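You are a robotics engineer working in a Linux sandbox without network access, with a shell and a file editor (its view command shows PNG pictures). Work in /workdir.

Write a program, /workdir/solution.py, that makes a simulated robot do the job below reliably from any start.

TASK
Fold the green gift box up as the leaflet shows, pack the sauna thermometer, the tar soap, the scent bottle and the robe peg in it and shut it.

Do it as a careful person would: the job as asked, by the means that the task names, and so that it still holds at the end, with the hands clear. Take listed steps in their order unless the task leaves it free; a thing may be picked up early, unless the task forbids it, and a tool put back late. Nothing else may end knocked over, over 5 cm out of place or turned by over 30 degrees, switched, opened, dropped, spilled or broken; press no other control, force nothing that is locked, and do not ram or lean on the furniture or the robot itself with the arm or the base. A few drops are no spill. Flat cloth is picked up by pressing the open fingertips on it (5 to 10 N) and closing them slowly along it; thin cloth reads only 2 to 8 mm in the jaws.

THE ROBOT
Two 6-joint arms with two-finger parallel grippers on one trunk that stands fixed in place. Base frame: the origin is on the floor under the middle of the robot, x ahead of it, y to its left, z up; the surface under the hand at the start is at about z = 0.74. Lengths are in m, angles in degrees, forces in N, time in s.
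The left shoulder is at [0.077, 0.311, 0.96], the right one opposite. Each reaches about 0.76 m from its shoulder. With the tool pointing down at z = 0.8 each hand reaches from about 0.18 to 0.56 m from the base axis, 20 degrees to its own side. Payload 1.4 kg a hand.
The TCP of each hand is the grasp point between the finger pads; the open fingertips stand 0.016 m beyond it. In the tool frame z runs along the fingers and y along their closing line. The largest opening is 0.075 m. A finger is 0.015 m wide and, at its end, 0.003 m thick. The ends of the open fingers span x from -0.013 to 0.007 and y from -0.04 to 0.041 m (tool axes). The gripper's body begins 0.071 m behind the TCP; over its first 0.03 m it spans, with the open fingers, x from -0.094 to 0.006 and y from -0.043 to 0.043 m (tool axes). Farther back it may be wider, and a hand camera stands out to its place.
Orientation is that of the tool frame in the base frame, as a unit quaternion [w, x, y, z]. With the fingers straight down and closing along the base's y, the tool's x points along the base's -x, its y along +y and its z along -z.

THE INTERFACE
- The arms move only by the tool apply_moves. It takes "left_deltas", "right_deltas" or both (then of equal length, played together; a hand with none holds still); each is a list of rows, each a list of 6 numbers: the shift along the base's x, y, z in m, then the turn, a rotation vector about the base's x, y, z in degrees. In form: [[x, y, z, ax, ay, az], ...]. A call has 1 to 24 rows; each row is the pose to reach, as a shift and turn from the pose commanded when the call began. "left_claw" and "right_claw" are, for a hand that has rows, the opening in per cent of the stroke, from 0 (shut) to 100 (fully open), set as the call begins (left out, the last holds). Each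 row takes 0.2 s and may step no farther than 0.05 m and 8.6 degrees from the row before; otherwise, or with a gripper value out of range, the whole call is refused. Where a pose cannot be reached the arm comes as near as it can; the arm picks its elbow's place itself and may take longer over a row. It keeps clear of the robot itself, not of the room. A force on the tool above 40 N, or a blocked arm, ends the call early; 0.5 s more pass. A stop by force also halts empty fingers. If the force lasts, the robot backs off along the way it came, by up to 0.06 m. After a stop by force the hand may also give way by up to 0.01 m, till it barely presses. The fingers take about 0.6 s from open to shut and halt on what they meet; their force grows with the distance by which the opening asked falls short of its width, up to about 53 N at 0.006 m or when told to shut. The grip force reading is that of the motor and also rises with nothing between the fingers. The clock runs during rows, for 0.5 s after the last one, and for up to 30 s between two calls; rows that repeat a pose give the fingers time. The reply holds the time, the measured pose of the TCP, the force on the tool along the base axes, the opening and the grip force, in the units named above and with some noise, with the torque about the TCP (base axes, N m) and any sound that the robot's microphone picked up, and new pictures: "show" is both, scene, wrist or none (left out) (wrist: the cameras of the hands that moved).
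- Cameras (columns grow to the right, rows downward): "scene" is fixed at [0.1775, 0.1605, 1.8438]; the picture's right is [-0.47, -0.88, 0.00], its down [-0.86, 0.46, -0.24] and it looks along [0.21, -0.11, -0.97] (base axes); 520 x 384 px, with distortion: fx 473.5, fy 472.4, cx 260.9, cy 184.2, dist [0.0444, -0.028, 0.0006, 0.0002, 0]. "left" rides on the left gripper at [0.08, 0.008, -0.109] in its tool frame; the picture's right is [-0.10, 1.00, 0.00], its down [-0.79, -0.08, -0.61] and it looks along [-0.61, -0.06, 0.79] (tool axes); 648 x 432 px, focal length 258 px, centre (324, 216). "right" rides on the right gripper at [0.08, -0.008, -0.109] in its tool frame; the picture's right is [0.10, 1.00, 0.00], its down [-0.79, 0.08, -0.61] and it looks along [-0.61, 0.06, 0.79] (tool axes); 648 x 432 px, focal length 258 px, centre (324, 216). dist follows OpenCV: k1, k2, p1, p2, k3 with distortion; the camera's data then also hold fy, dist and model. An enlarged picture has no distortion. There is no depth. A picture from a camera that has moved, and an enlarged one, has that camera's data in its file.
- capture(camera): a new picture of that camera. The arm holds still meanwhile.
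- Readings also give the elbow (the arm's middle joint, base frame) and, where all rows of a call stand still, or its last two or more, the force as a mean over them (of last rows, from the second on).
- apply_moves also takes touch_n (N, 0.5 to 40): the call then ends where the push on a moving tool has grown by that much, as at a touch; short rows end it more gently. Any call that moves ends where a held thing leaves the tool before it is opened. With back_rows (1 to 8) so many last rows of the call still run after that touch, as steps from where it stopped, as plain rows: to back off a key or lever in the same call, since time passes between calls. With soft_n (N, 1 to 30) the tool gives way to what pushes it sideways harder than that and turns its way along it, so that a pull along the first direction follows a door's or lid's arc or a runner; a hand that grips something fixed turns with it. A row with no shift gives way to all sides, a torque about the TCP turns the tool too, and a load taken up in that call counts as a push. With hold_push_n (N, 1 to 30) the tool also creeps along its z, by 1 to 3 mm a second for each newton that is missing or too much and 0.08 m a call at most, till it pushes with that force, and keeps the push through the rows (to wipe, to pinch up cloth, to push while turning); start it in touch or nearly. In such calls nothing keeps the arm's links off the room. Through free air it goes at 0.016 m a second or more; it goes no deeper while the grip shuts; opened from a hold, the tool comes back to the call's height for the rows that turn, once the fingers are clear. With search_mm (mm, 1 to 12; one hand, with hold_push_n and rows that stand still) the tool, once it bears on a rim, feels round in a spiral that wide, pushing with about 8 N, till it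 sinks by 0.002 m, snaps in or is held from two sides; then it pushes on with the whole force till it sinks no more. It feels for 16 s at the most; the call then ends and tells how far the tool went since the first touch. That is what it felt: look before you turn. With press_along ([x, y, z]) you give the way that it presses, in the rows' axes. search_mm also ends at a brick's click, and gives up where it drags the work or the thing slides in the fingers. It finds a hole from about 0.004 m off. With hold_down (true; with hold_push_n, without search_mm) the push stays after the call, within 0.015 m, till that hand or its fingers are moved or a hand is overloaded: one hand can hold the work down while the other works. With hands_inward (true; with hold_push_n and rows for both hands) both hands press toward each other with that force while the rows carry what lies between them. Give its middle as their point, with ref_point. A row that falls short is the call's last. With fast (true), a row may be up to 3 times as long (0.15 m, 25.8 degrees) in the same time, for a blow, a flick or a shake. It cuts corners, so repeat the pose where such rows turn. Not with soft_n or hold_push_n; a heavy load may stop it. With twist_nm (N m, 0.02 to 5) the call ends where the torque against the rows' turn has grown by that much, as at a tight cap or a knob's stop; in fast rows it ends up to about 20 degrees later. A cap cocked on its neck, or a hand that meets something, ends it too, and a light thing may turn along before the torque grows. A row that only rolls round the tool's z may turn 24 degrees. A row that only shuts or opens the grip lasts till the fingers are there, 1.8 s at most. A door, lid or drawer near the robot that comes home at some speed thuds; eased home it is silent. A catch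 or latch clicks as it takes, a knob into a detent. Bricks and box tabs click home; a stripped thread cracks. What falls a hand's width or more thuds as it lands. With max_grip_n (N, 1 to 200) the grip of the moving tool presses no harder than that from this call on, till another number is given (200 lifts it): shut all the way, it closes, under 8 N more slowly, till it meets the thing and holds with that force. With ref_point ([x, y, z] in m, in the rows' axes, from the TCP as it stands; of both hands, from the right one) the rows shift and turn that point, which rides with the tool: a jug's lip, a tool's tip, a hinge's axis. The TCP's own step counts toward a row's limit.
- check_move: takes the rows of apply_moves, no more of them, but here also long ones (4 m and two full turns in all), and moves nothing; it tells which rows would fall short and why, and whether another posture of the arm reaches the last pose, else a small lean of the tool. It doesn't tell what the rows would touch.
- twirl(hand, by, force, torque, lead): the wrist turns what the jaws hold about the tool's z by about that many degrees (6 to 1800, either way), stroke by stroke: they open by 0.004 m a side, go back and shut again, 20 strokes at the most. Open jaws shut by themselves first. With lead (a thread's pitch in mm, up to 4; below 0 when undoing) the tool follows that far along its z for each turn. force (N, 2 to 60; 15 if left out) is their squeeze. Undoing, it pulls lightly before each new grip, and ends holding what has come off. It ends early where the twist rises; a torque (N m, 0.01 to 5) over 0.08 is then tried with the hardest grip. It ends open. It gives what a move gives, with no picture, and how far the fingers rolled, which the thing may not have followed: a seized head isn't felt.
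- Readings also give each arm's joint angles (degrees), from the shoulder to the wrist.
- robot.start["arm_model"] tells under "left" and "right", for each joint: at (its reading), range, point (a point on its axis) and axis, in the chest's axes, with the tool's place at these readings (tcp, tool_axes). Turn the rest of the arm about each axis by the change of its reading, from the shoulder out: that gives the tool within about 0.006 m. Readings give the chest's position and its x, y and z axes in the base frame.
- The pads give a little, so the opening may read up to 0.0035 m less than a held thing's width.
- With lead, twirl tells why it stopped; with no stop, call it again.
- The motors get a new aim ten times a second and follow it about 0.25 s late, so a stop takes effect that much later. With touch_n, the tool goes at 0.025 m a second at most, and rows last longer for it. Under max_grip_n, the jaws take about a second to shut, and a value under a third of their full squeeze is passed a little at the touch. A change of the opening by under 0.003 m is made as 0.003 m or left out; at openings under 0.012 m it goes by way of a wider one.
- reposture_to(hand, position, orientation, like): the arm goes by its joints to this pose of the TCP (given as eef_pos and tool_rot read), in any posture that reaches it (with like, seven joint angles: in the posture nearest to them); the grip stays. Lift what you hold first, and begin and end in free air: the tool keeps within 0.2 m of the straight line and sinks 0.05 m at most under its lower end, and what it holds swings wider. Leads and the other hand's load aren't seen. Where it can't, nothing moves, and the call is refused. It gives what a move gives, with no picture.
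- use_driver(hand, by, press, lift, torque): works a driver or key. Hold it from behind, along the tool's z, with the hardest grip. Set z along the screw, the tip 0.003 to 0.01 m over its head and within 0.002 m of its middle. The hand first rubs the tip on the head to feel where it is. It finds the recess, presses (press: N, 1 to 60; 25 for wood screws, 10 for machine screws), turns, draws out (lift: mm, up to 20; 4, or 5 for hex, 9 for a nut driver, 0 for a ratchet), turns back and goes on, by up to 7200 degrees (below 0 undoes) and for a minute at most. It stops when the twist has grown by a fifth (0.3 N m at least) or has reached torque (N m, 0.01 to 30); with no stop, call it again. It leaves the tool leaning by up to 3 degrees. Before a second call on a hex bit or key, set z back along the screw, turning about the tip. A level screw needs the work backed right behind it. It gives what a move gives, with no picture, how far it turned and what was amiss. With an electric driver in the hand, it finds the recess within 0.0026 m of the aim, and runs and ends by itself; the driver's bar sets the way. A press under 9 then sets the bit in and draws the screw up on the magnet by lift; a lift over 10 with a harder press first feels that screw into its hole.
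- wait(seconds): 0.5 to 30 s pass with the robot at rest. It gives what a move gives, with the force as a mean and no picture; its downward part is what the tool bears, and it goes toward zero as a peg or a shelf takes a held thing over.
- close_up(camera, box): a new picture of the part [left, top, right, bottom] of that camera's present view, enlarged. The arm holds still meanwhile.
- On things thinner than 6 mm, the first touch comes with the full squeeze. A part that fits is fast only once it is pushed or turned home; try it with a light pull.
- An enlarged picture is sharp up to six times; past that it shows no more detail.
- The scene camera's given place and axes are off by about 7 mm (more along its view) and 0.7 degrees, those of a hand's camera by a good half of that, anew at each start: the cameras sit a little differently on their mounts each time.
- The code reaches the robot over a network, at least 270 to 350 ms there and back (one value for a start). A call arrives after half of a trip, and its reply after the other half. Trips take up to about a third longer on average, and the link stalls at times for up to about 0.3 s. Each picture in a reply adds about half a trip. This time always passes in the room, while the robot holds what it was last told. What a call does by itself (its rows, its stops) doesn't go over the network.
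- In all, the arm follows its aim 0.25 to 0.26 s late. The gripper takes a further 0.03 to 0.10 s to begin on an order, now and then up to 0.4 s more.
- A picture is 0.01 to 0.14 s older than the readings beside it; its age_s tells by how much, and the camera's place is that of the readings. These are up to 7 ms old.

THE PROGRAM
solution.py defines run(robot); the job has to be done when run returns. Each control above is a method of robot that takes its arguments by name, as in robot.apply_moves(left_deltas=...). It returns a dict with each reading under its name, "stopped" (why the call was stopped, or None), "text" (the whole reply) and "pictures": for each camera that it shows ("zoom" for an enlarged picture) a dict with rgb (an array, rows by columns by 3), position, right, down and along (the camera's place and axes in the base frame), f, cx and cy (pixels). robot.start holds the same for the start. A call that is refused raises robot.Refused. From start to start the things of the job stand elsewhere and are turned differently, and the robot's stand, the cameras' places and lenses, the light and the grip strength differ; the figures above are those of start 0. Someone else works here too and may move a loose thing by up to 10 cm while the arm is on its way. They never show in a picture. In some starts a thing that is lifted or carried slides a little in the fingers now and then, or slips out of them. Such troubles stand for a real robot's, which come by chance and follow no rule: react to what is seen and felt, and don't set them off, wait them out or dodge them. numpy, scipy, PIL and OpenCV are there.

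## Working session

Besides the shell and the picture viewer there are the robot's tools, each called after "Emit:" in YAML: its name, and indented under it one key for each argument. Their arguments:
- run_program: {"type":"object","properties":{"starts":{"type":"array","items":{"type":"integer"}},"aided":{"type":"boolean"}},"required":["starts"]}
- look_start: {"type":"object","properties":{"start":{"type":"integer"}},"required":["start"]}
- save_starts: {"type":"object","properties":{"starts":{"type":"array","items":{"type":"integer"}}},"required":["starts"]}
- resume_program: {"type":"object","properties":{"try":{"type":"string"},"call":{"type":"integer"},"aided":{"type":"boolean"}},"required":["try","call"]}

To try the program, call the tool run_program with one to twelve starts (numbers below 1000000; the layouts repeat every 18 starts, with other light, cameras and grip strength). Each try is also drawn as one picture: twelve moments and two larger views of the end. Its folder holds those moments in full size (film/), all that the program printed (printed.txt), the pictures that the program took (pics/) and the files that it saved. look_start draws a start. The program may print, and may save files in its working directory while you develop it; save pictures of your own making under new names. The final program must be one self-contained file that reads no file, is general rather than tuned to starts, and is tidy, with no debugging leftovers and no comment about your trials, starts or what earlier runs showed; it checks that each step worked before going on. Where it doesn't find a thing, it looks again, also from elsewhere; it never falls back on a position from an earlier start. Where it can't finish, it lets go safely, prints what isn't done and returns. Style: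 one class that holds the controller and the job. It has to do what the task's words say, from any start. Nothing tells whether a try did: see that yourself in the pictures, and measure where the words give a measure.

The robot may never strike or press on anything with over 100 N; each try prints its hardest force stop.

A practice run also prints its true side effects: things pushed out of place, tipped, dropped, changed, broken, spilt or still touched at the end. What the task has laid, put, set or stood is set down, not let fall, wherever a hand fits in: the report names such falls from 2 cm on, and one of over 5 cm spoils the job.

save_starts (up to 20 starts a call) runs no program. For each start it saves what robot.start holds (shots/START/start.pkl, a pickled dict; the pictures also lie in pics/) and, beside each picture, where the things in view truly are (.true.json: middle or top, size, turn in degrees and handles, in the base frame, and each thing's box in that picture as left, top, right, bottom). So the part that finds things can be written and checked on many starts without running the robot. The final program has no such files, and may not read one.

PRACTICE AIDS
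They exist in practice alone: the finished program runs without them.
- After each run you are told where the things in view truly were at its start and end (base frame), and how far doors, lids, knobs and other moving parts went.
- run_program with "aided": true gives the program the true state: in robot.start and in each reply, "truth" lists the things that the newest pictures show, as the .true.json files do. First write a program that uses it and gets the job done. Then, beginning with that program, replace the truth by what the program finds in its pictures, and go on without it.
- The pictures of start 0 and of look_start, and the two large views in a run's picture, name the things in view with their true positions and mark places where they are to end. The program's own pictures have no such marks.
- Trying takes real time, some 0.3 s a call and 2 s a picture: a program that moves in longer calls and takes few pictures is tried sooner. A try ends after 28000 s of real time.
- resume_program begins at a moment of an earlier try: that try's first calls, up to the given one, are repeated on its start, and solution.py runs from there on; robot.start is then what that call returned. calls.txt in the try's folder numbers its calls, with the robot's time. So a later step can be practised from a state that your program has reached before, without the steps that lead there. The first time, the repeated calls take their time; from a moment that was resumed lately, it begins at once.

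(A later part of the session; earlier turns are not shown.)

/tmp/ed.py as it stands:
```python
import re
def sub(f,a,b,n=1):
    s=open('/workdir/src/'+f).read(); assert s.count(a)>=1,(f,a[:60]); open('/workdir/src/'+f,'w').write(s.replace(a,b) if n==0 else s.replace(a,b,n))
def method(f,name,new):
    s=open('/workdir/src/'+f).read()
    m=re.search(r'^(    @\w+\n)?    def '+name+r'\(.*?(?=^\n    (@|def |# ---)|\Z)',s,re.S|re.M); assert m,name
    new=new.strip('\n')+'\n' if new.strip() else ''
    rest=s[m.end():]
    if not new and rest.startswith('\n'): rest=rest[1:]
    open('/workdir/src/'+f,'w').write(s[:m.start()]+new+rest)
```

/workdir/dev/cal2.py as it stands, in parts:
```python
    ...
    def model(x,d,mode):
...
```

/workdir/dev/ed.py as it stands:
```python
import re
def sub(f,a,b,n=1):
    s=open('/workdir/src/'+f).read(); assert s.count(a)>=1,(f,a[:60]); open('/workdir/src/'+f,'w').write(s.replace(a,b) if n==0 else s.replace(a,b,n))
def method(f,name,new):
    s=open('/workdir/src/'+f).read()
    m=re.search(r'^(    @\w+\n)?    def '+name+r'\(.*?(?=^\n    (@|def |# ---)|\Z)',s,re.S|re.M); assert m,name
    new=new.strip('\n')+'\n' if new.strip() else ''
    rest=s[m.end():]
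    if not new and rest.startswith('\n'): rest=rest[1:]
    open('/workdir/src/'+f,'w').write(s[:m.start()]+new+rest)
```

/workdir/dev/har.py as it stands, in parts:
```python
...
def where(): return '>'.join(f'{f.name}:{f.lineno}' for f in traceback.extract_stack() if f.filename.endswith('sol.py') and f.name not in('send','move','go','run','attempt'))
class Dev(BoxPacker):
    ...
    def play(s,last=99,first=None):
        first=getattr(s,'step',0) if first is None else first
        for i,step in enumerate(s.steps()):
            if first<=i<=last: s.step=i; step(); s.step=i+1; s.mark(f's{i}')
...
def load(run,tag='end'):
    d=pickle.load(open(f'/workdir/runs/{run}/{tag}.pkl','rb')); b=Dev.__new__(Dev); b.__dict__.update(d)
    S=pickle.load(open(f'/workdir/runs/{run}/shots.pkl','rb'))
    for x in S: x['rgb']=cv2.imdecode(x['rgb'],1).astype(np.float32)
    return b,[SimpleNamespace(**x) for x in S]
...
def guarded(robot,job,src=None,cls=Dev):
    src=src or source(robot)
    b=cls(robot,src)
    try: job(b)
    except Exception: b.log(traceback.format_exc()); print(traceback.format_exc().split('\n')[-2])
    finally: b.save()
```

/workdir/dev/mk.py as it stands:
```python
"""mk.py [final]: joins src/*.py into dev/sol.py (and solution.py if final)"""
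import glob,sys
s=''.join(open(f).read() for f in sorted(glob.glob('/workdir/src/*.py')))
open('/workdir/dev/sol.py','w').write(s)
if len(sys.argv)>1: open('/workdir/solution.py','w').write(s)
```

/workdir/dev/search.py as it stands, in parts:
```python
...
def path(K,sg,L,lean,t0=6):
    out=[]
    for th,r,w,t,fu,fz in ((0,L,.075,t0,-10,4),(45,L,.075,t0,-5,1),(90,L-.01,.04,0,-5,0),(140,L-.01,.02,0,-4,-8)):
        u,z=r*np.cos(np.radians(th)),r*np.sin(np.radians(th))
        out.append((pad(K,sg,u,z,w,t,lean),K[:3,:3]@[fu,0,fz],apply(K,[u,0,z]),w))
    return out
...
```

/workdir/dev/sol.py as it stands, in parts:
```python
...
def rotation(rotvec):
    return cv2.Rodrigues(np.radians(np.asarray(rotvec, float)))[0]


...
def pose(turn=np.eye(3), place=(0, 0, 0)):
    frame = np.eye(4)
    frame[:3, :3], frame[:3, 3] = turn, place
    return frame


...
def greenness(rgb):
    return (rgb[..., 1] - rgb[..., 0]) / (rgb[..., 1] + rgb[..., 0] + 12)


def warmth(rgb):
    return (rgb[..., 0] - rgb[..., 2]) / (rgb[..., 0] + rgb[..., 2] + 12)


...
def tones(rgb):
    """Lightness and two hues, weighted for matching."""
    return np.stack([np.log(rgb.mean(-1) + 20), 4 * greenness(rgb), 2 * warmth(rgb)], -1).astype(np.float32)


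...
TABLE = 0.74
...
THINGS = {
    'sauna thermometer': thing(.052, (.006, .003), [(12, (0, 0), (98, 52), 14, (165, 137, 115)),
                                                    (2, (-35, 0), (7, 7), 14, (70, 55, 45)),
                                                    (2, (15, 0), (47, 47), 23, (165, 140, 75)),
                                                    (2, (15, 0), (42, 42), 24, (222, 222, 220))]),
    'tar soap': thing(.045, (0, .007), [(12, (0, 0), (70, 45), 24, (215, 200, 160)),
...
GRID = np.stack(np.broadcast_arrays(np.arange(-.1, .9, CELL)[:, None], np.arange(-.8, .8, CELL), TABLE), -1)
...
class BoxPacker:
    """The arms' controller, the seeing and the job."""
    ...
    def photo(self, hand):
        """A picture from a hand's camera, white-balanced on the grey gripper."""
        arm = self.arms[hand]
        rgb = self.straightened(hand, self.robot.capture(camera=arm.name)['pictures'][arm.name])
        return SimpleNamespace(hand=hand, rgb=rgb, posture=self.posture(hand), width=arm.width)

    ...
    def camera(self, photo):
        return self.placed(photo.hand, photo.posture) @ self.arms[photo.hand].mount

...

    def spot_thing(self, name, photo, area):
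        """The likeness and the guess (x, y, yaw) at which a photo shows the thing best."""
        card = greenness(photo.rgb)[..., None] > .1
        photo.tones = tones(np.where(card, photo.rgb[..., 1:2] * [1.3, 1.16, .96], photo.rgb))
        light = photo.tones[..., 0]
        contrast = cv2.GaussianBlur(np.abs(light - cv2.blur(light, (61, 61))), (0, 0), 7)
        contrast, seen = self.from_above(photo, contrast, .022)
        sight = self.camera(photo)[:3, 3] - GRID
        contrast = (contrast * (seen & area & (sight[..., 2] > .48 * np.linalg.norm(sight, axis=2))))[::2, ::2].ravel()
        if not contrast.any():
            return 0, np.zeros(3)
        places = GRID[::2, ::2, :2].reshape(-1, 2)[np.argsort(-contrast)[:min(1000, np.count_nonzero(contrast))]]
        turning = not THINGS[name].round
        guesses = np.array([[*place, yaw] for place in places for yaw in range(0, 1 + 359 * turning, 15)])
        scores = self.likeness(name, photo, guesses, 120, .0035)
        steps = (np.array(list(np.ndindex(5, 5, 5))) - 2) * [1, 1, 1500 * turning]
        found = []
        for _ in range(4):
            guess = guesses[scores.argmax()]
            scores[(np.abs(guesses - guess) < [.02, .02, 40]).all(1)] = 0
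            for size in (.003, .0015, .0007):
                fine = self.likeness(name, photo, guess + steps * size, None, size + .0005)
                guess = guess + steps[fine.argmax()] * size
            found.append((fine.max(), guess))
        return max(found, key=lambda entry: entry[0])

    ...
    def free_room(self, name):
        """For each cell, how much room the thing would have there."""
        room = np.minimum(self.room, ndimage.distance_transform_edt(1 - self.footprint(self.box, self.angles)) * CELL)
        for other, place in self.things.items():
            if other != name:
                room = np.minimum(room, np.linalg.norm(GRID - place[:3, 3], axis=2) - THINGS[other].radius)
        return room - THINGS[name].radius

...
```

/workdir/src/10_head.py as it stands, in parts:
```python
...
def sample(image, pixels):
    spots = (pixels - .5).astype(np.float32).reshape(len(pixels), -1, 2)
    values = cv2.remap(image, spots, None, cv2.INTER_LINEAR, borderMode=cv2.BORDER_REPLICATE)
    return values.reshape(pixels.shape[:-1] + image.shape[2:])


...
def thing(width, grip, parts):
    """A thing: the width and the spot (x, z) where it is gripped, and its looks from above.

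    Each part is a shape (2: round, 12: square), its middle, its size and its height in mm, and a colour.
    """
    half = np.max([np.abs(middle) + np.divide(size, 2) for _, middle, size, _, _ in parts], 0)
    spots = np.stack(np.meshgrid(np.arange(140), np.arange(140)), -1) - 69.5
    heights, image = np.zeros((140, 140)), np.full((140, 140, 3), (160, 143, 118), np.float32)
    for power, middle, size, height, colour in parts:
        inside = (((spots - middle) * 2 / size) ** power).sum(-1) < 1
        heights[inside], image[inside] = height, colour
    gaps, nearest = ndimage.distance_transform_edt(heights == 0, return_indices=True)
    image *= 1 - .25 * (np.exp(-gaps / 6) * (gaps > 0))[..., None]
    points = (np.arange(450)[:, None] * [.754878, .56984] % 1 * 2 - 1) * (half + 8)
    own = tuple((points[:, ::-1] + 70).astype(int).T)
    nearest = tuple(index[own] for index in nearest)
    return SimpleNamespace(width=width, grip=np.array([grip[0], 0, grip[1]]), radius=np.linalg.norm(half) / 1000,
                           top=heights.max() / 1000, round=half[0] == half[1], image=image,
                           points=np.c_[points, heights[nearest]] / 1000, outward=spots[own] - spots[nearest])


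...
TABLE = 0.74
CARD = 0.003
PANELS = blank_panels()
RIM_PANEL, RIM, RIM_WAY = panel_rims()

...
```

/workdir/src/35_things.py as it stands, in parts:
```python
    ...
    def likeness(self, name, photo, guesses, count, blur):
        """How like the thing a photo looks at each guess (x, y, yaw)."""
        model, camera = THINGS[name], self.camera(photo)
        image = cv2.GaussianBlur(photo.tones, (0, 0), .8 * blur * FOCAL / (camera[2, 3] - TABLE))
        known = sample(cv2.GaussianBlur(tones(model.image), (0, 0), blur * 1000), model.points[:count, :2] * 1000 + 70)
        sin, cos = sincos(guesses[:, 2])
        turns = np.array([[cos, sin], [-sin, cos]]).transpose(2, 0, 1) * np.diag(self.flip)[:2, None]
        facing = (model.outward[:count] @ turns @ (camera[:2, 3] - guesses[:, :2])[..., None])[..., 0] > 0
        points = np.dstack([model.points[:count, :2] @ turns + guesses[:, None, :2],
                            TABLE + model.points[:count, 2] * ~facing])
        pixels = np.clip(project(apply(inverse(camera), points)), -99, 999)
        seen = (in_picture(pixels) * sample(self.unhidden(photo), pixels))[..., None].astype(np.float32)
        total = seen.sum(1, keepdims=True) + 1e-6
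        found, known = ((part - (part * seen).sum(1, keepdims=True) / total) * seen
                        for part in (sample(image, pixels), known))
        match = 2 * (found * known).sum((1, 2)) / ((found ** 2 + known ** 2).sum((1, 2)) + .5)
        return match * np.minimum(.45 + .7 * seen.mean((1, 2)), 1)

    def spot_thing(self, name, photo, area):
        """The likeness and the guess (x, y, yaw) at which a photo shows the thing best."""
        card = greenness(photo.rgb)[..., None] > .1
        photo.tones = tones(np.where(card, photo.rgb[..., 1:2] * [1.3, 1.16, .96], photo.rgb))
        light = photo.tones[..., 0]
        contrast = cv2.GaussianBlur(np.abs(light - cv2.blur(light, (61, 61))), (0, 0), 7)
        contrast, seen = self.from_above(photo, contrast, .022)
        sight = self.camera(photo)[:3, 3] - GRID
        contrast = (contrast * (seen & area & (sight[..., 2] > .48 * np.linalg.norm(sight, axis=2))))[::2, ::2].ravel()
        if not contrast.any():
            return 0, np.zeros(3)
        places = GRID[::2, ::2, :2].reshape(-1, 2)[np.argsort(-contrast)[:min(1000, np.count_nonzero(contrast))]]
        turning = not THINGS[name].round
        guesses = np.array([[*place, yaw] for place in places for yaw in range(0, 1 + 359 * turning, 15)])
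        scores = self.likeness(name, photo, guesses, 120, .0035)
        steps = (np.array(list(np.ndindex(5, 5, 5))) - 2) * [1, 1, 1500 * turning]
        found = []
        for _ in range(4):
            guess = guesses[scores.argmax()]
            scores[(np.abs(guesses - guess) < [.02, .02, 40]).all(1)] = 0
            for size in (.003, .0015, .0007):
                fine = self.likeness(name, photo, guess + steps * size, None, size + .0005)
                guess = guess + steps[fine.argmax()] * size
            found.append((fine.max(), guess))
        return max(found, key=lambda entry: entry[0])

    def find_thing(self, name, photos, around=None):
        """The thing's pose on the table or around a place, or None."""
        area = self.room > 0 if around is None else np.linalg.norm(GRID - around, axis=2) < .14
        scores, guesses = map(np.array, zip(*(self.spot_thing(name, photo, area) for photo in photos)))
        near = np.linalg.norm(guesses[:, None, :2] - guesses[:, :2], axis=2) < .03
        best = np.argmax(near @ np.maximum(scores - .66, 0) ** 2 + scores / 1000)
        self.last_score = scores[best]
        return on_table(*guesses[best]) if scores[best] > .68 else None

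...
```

View /tmp/m.png

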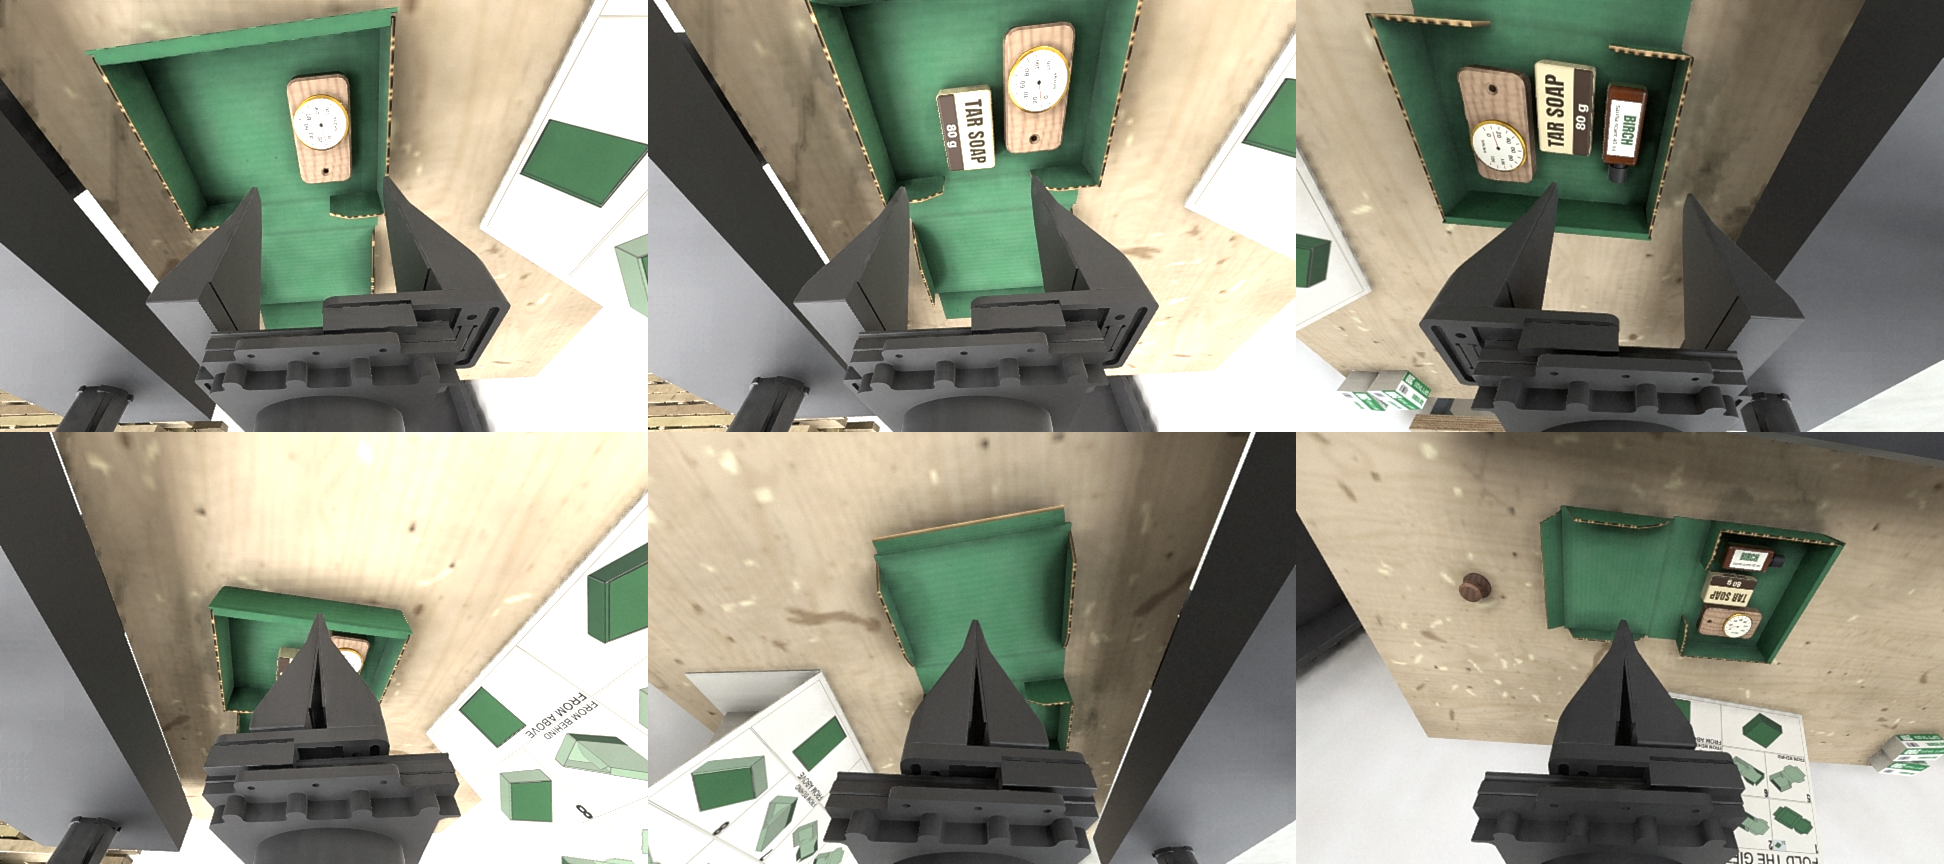

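```bash
cd /workdir && cat > /tmp/v.py <<'EOF'
from har import *
import sol, inspect, textwrap
b,S=load('089_start0')
sel=[s for s in S if 'look_at' in s.where and 'search' not in s.where][1::2]
src=textwrap.dedent(inspect.getsource(BoxPacker.spot_thing))
old="photo.rgb[..., 1:2] * [1.3, 1.16, .96]"
for new in (old,"np.array([160,143,118])","np.array([160,143,118])*.75","np.array([160,143,118])*1.2","photo.rgb[..., 1:2] * [1.3, 1.16, .96]*1.6"):
    ns={}; exec(src.replace(old,new),vars(sol),ns); out=[]
    for i,s in enumerate(sel):
        for name in list(THINGS)[:i+1]:
            t=b.W@pose(rotation(Z*s.truth[name]['yaw']),s.truth[name]['centre'])
            sc,g=ns['spot_thing'](b,name,s,np.linalg.norm(GRID-[*t[:2,3],TABLE],axis=2)<.14)
            out.append(f'{sc:.2f}({np.linalg.norm(g[:2]-t[:2,3])*1000:.0f})')
    print(new,out)
s=sel[0]; g=greenness(s.rgb); print(np.median(s.rgb[(g<-.015)&(warmth(s.rgb)>.085)],0), np.median(s.rgb[g>.1],0))
ims=[cv2.resize(np.clip(x*1.2,0,255).astype(np.uint8),None,fx=4,fy=4,interpolation=cv2.INTER_NEAREST) for x in (sel[2].rgb[0:120,240:420],[s for s in S if 'observe' in s.where][-1].rgb[60:180,290:470])]
b2,S2=load('082_start0'); s=[s for s in S2 if 'observe' in s.where][-1]
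ims.append(cv2.resize(np.clip(s.rgb[40:160,140:320]*1.2,0,255).astype(np.uint8),None,fx=4,fy=4,interpolation=cv2.INTER_NEAREST))
cv2.imwrite('/tmp/m.png',np.hstack(ims)[...,::-1])
EOF
tools/py /tmp/v.py
```

```text
photo.rgb[..., 1:2] * [1.3, 1.16, .96] ['0.55(4)', '0.59(26)', '0.62(91)', '0.56(7)', '0.53(117)', '0.55(4)']
np.([160,143,118]) ['0.74(3)', '0.75(26)', '0.57(1)', '0.62(29)', '0.56(2)', '0.75(4)']
np.([160,143,118])*.75 ['0.69(3)', '0.70(4)', '0.52(142)', '0.67(12)', '0.57(2)', '0.75(4)']
np.([160,143,118])*1.2 ['0.72(3)', '0.73(4)', '0.56(89)', '0.56(2)', '0.47(123)', '0.74(4)']
photo.rgb[..., 1:2] * [1.3, 1.16, .96]*1.6 ['0.53(3)', '0.63(9)', '0.54(55)', '0.63(12)', '0.52(93)', '0.62(3)']
[175. 158. 129.] [ 71. 110.  80.]
```

View /tmp/m.png

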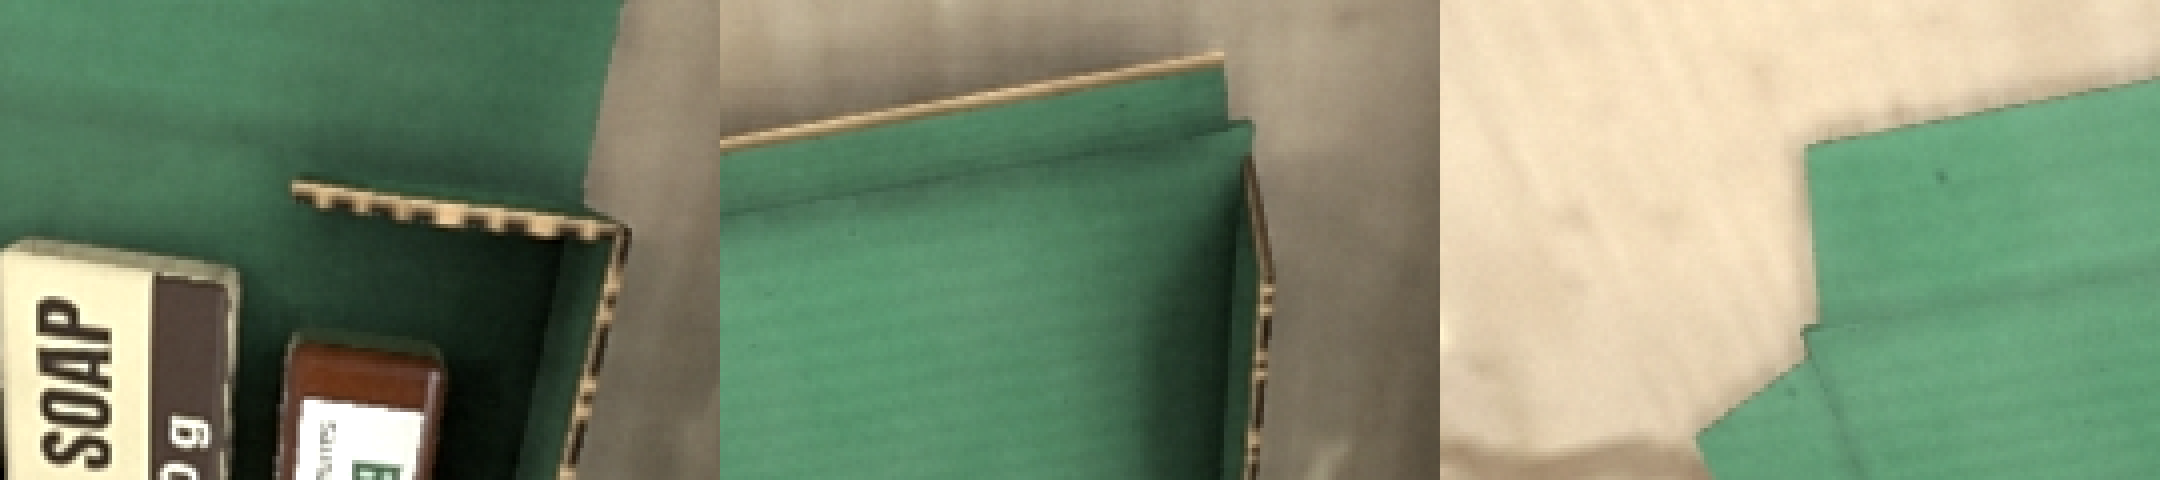

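```bash
cd /workdir && cat > /tmp/v.py <<'EOF'
from har import *
import sol, inspect, textwrap
b,S=load('089_start0')
sel=[s for s in S if 'look_at' in s.where and 'search' not in s.where][1::2]
src=textwrap.dedent(inspect.getsource(BoxPacker.spot_thing))
i0=src.index('    card ='); i1=src.index('    light =')
for new in ("    card = np.clip(greenness(photo.rgb)[..., None] / .06 - .3, 0, 1)\n    photo.tones = tones(photo.rgb * (1 - card) + card * [160, 143, 118])\n",
  "    card = np.clip(greenness(photo.rgb)[..., None] / .04 - .3, 0, 1)\n    photo.tones = tones(photo.rgb * (1 - card) + card * [150, 134, 110])\n",
  "    card = greenness(photo.rgb)[..., None] > .03\n    photo.tones = tones(np.where(card,[150, 134, 110],photo.rgb))\n",
  "    card = greenness(photo.rgb)[..., None] > .03\n    photo.tones = tones(np.where(card,[130, 116, 96],photo.rgb))\n"):
    ns={}; exec(src[:i0]+new+src[i1:],vars(sol),ns); out=[]
    for i,s in enumerate(sel):
        for name in list(THINGS)[:i+1]:
            t=b.W@pose(rotation(Z*s.truth[name]['yaw']),s.truth[name]['centre'])
            sc,g=ns['spot_thing'](b,name,s,np.linalg.norm(GRID-[*t[:2,3],TABLE],axis=2)<.14)
            out.append(f'{sc:.2f}({np.linalg.norm(g[:2]-t[:2,3])*1000:.0f})')
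    print(out)
s=sel[2]; T=s.tones; cv2.imwrite('/tmp/m.png',cv2.resize(np.hstack([np.clip((T[20:220,130:400,0]-4)*150,0,255),np.clip(T[20:220,130:400,1]*200+128,0,255),np.clip(T[20:220,130:400,2]*150+50,0,255)]).astype(np.uint8),None,fx=2,fy=2))
EOF
tools/py /tmp/v.py
```

```text
['0.74(24)', '0.83(3)', '0.73(1)', '0.66(3)', '0.62(2)', '0.80(4)']
['0.78(2)', '0.83(3)', '0.72(1)', '0.68(12)', '0.63(2)', '0.80(4)']
['0.78(2)', '0.83(3)', '0.72(1)', '0.68(12)', '0.63(2)', '0.80(4)']
['0.75(2)', '0.80(3)', '0.67(1)', '0.71(12)', '0.64(2)', '0.79(4)']
```

View /tmp/m.png

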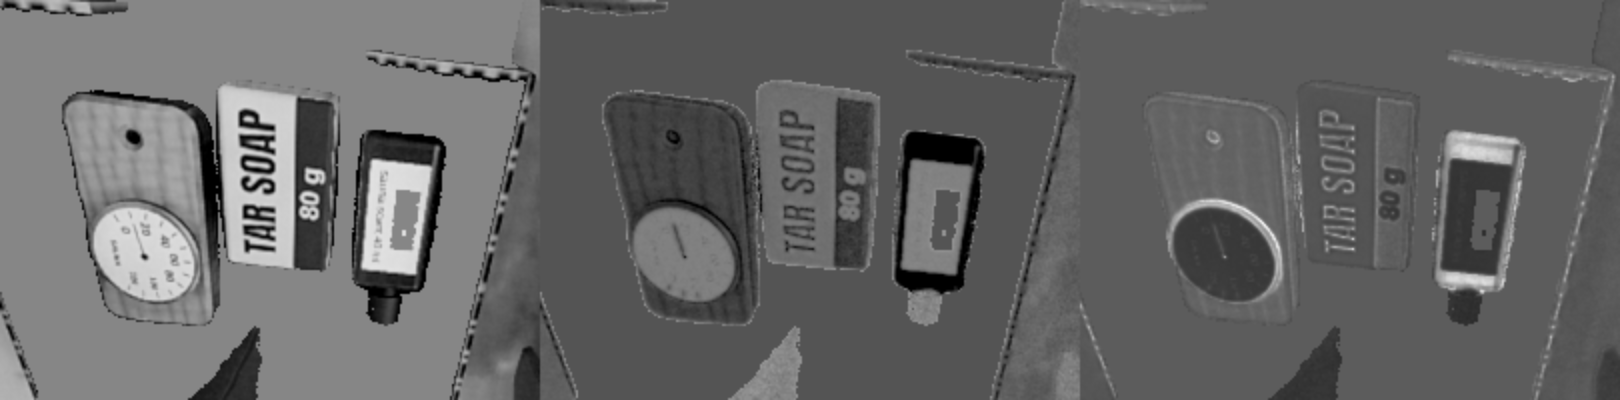

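```bash
cd /workdir && cat > /tmp/e.py <<'EOF'
from ed import *
sub('35_things.py','''        card = greenness(photo.rgb)[..., None] > .1
        photo.tones = tones(np.where(card, photo.rgb[..., 1:2] * [1.3, 1.16, .96], photo.rgb))
''','''        photo.card = np.float32(greenness(photo.rgb) > .04)
        photo.tones = tones(np.where(photo.card[..., None], WOOD, photo.rgb))
''')
sub('35_things.py','''        return match * np.minimum''','''        card, around = sample(photo.card, pixels), model.outward[:count].any(1)
        match += .2 * card[:, around].mean(1) - .7 * np.maximum(card[:, ~around].mean(1) - .1, 0)
        return match * np.minimum''')
sub('35_things.py','''        scores, guesses = map(''','''        for other, place in self.things.items():
            if other != name and place is not None:
                area &= np.linalg.norm(GRID - place[:3, 3], axis=2) > .03
        scores, guesses = map(''')
sub('10_head.py','(160, 143, 118), np.float32)','WOOD, np.float32)')
sub('10_head.py','CARD = 0.003\n','CARD = 0.003\nWOOD = (160, 143, 118)\n')
EOF
tools/py /tmp/e.py && python3 dev/mk.py && cat > /tmp/v.py <<'EOF'
from har import *
b,S=load('089_start0')
sel=[s for s in S if 'look_at' in s.where and 'search' not in s.where]
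for i,s in enumerate(sel):
    out=[]
    for name in THINGS:
        t=b.W@pose(rotation(Z*s.truth[name]['yaw']),s.truth[name]['centre'])
        sc,g=b.spot_thing(name,s,np.linalg.norm(GRID-[*b.camera(s)[:2,3],TABLE],axis=2)<.2)
        out.append(f'{sc:.2f}({np.linalg.norm(g[:2]-t[:2,3])*1000:.0f})')
    print(out)
EOF
tools/py /tmp/v.py; cat > solution.py <<'EOF'
import sys; sys.path.insert(0,'/workdir/dev')
from har import *
def job(b):
    b.watch=None
    b.play(14)
    b.watch=['back wall','lid','flap','far wing','near wing']
    b.play(15)
def run(robot): guarded(robot,job)
EOF
```

```text
['0.83(8)', '0.42(228)', '0.40(898)', '0.41(888)']
['0.94(2)', '0.54(372)', '0.47(506)', '0.44(458)']
['0.32(442)', '0.83(4)', '0.31(895)', '0.33(845)']
['1.00(3)', '0.91(1)', '0.49(509)', '0.35(461)']
['0.40(489)', '0.59(428)', '0.80(4)', '0.68(5)']
['0.78(3)', '0.76(2)', '0.95(4)', '0.34(387)']
```

Emit:
resume_program:
  try: "089_start0"
  call: 537
  aided: true

```text
start 0: the program ran to its end; ended at 1358 s after 65 calls; force stops 0; side effects: none; picture: runs/090_start0/film.png
truly, at the start (base frame, m): green gift box middle [0.347, 0.009, 0.741], turned -166.0 degrees; sauna thermometer middle [0.52, 0.206, 0.752], turned 115.0 degrees; green gift box inside top [0.348, 0.008, 0.743], turned -166.0 degrees; tar soap middle [0.466, 0.365, 0.752], turned -55.0 degrees; scent bottle middle [0.255, -0.38, 0.752], turned -120.0 degrees; robe peg middle [0.385, -0.379, 0.755], turned 104.0 degrees; green gift box lid middle [0.396, -0.191, 0.741], turned to 0.0 degrees (shut 90.0, open 0.0); green gift box right lid wing middle [0.285, -0.222, 0.741], turned to 0.0 degrees (shut 90.0, open 0.0); green gift box back wall middle [0.372,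 -0.094, 0.741], turned to -0.0 degrees (shut 90.0, open 0.0); green gift box right back ear middle [0.25, -0.123, 0.741], turned to 0.0 degrees (shut 90.0, open 0.0); green gift box lid flap middle [0.419, -0.284, 0.741], turned to 0.0 degrees (shut 90.0, open 0.0); green gift box left lid wing middle [0.509, -0.167, 0.741], turned to 0.0 degrees (shut 90.0, open 0.0); green gift box left back ear middle [0.494, -0.063, 0.741], turned to 0.0 degrees (shut 90.0, open 0.0); green gift box right side middle [0.225, -0.021, 0.741], turned to 0.0 degrees (shut 90.0, open 0.0); green gift box left side middle [0.469, 0.039, 0.741], turned to 0.0 degrees (shut 90.0, open 0.0); green gift box front wall middle [0.322, 0.112, 0.741], turned to -0.0 degrees (shut 90.0, open 0.0)
truly, at the end (base frame, m): green gift box middle [0.354, 0.01, 0.741], turned -179.0 degrees; green gift box inside top [0.354, 0.009, 0.743], turned -179.0 degrees; green gift box wall top middle [0.353, 0.089, 0.79], turned to 88.2 degrees (shut 90.0, open 0.0); green gift box front wall middle [0.353, 0.092, 0.766], turned to 89.4 degrees (shut 90.0, open 0.0); green gift box lid flap middle [0.353, 0.081, 0.763], turned to 84.9 degrees (shut 90.0, open 0.0); green gift box lid middle [0.354, 0.003, 0.786], turned to 94.8 degrees (shut 90.0, open 0.0); green gift box right side middle [0.253, 0.009, 0.766], turned to 91.3 degrees (shut 90.0, open 0.0); green gift box left side middle [0.455, 0.011, 0.766], turned to 90.7 degrees (shut 90.0, open 0.0); green gift box back wall middle [0.355, -0.072, 0.766], turned to 87.6 degrees (shut 90.0, open 0.0); leaflet middle [0.702, 0.061, 0.873], turned -97.0 degrees
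truly, parts that move: green gift box lid turns from 90 (shut) to 0 (open) degrees: 0 at the start, -0.5 to 94.9 on the way, 94.8 at the end; green gift box right lid wing turns from 90 (shut) to 0 (open) degrees: 0 at the start, 0 to 171.2 on the way, 98.2 at the end; green gift box back wall turns from 90 (shut) to 0 (open) degrees: -0 at the start, -0.1 to 90.5 on the way, 87.6 at the end; green gift box right back ear turns from 90 (shut) to 0 (open) degrees: 0 at the start, 0 to 91.4 on the way, 89.5 at the end; green gift box lid flap turns from 90 (shut) to 0 (open) degrees: 0 at the start, 0 to 115.8 on the way, 84.9 at the end; green gift box left lid wing turns from 90 (shut) to 0 (open) degrees: 0 at the start, 0 to 100.2 on the way, 99.3 at the end; green gift box left back ear turns from 90 (shut) to 0 (open) degrees: 0 at the start, 0 to 90 on the way, 89.5 at the end; green gift box right side turns from 90 (shut) to 0 (open) degrees: 0 at the start, 0 to 91.4 on the way, 91.3 at the end
```

```bash
cd /workdir && N=130 V="shif" tools/lg
```

```text
== 090_start0
[540 1215s] thing bottle 1 0.80 err 4,1,-0 at 0.28,-0.47 tilt 0
[551 1241s] thing bottle 1 0.95 err 4,0,0 at 0.29,-0.00 tilt 0
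[554 1246s] seen box 0.352,0.002,180 fw=89 wt=90 iw=89 flap=57 ns=91 nfe=90 nbe=91 nw=99 fs=91 ffe=89 fbe=88 fw=100
[556 1253s] thing be peg 1 0.91 err -1,0,-112 at 0.38,-0.42 tilt 0
[566 1275s] thing be peg 1 0.98 err -1,-4,-143 at 0.34,0.04 tilt 0
[569 1280s] seen box 0.352,0.002,180 fw=89 wt=90 iw=89 flap=57 ns=91 nfe=90 nbe=91 nw=99 fs=91 ffe=89 fbe=88 fw=100
[572 1288s] rais75 0 -0 57 100 99 b [0 0] l[-1 0 -1]w28 r[1 0 0]w45
[573 1290s] rais76 0 -0 57 100 99 b [0 0] l[1 -1 -3]w9
[574 1294s] rais77 0 -0 80 100 99 b [0 1] r[3 -3 -2]w2
[575 1296s] rais78 0 14 76 100 99 b [0 -5] r[1 -4 0]w2
[575 1296s] swung box 0.352,0.007,180 fw=90 wt=90 iw=91 lid=14 flap=76 ns=91 nfe=90 nbe=91 nw=99 fs=91 ffe=89 fbe=88 fw=100 e [1 0 -3] [1 -4 0]
[576 1298s] rais80 0 2 79 100 99 b [0 1] r[0 -3 1]w2
[577 1300s] rais81 0 -0 57 100 99 b [0 1] r[1 0 0]w46
[577 1300s] set box 0.353,0.000,180 fw=90 wt=90 iw=91 flap=57 ns=91 nfe=90 nbe=91 nw=99 fs=91 ffe=89 fbe=88 fw=100 e [1 0 -3] [1 0 0]
[578 1302s] rais83 0 -0 57 100 99 b [0 1] r[2 1 -1]w0
[579 1304s] rais84 0 -0 81 100 99 b [-1 -5] r[0 2 1]w0
[581 1311s] rais85 74 37 57 100 99 b [-1 -7] r[1 -4 1]w0
[581 1311s] raised box 0.354,0.009,180 fw=90 wt=90 iw=90 bw=74 lid=37 flap=57 ns=91 nfe=90 nbe=91 nw=99 fs=91 ffe=89 fbe=88 fw=100 e [0 -6 -3] [1 -4 1]
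[582 1314s] rais88 74 16 57 100 99 b [-2 14] r[1 1 -2]w0
[583 1317s] rais89 74 16 57 100 99 b [-2 14] l[-2 -3 1]w23
[583 1317s] loose box 0.354,-0.013,180 fw=89 wt=89 iw=90 bw=74 lid=16 flap=57 ns=91 nfe=90 nbe=91 nw=99 fs=91 ffe=89 fbe=88 fw=100 e [-2 -3 1] [1 1 -1]
[584 1319s] rais92 28 16 57 100 99 b [-1 -7] l[0 0 -1]w12
[585 1321s] rais93 28 15 57 100 99 b [-2 -3] l[1 -2 5]w11
[586 1326s] rais94 90 56 57 100 99 b [-2 -3] r[1 -2 -2]w0
[586 1326s] half box 0.354,0.005,179 fw=90 wt=88 iw=91 bw=90 lid=56 flap=57 ns=91 nfe=90 nbe=91 nw=99 fs=91 ffe=89 fbe=88 fw=100 e [1 -1 5] [1 -2 -2]
[587 1328s] shut17 90 49 57 100 99 b [-2 -3] r[-1 -4 3]w75
[588 1329s] shut18 90 49 57 100 99 b [-2 -3] r[0 -4 1]w75
[589 1331s] shut19 90 49 57 100 99 b [-2 -3] l[1 1 2]w18
[590 1333s] shut20 90 49 57 100 99 b [-2 -3] l[1 -1 0]w0
[591 1334s] shut21 90 68 57 100 99 b [-2 -3] r[1 -1 -2]w75
[592 1334s] seen box 0.354,0.004,179 fw=89 wt=88 iw=91 bw=90 lid=68 flap=57 ns=91 nfe=90 nbe=91 nw=99 fs=91 ffe=89 fbe=90 fw=100
[593 1337s] shut25 90 68 57 100 99 b [0 0] l[0 1 -1]w0
[594 1339s] shut27 90 70 76 100 99 b [0 0] l[2 3 2]w0 r[3 -2 -4]w75
[594 1339s] pushed box 0.354,0.005,179 fw=89 wt=88 iw=91 bw=90 lid=70 flap=76 ns=91 nfe=90 nbe=91 nw=99 fs=91 ffe=89 fbe=90 fw=100 e [2 3 2] [3 -2 -4]
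[595 1341s] shut27 86 77 116 100 99 b [0 0] l[2 1 -2]w0 r[3 0 -5]w75
[595 1341s] pushed box 0.355,0.005,180 fw=89 wt=88 iw=91 bw=86 lid=77 flap=116 ns=91 nfe=90 nbe=89 nw=99 fs=91 ffe=89 fbe=89 fw=100 e [2 1 -2] [3 0 -5]
[596 1343s] shut30 88 82 111 100 99 b [0 -1] l[3 4 -4]w0 r[3 -2 2]w75
[596 1343s] in box 0.355,0.005,180 fw=89 wt=88 iw=91 bw=88 lid=82 flap=111 ns=91 nfe=90 nbe=90 nw=99 fs=91 ffe=89 fbe=90 fw=100 e [3 4 -4] [3 -2 2]
[597 1346s] shut33 87 93 87 99 98 b [0 0] l[-1 0 1]w0 r[2 3 -7]w75
[598 1348s] shut34 88 95 87 99 98 b [0 1] r[3 2 -2]w75
[599 1351s] shut35 88 95 85 99 98 b [0 0] r[1 1 0]w75
[602 1356s] seen box 0.354,0.004,180 fw=89 wt=88 iw=91 bw=88 lid=95 flap=85 ns=91 nfe=90 nbe=90 nw=98 fs=91 ffe=89 fbe=90 fw=99
s13@554 s14@569 s15@602 end@602 
```

```bash
cd /workdir && ls runs/090_start0/film runs/090_start0/pics | tail -30
```

```text
10_1314s.png
11_1358s.png

runs/090_start0/pics:
605_right.json
605_right.png
608_right.json
608_right.png
619_right.json
619_right.png
622_left.json
622_left.png
623_right.json
623_right.png
625_right.json
625_right.png
635_right.json
635_right.png
637_left.json
637_left.png
638_right.json
638_right.png
640_left.json
640_left.png
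662_left.json
662_left.png
671_left.json
671_left.png
672_right.json
672_right.png
```

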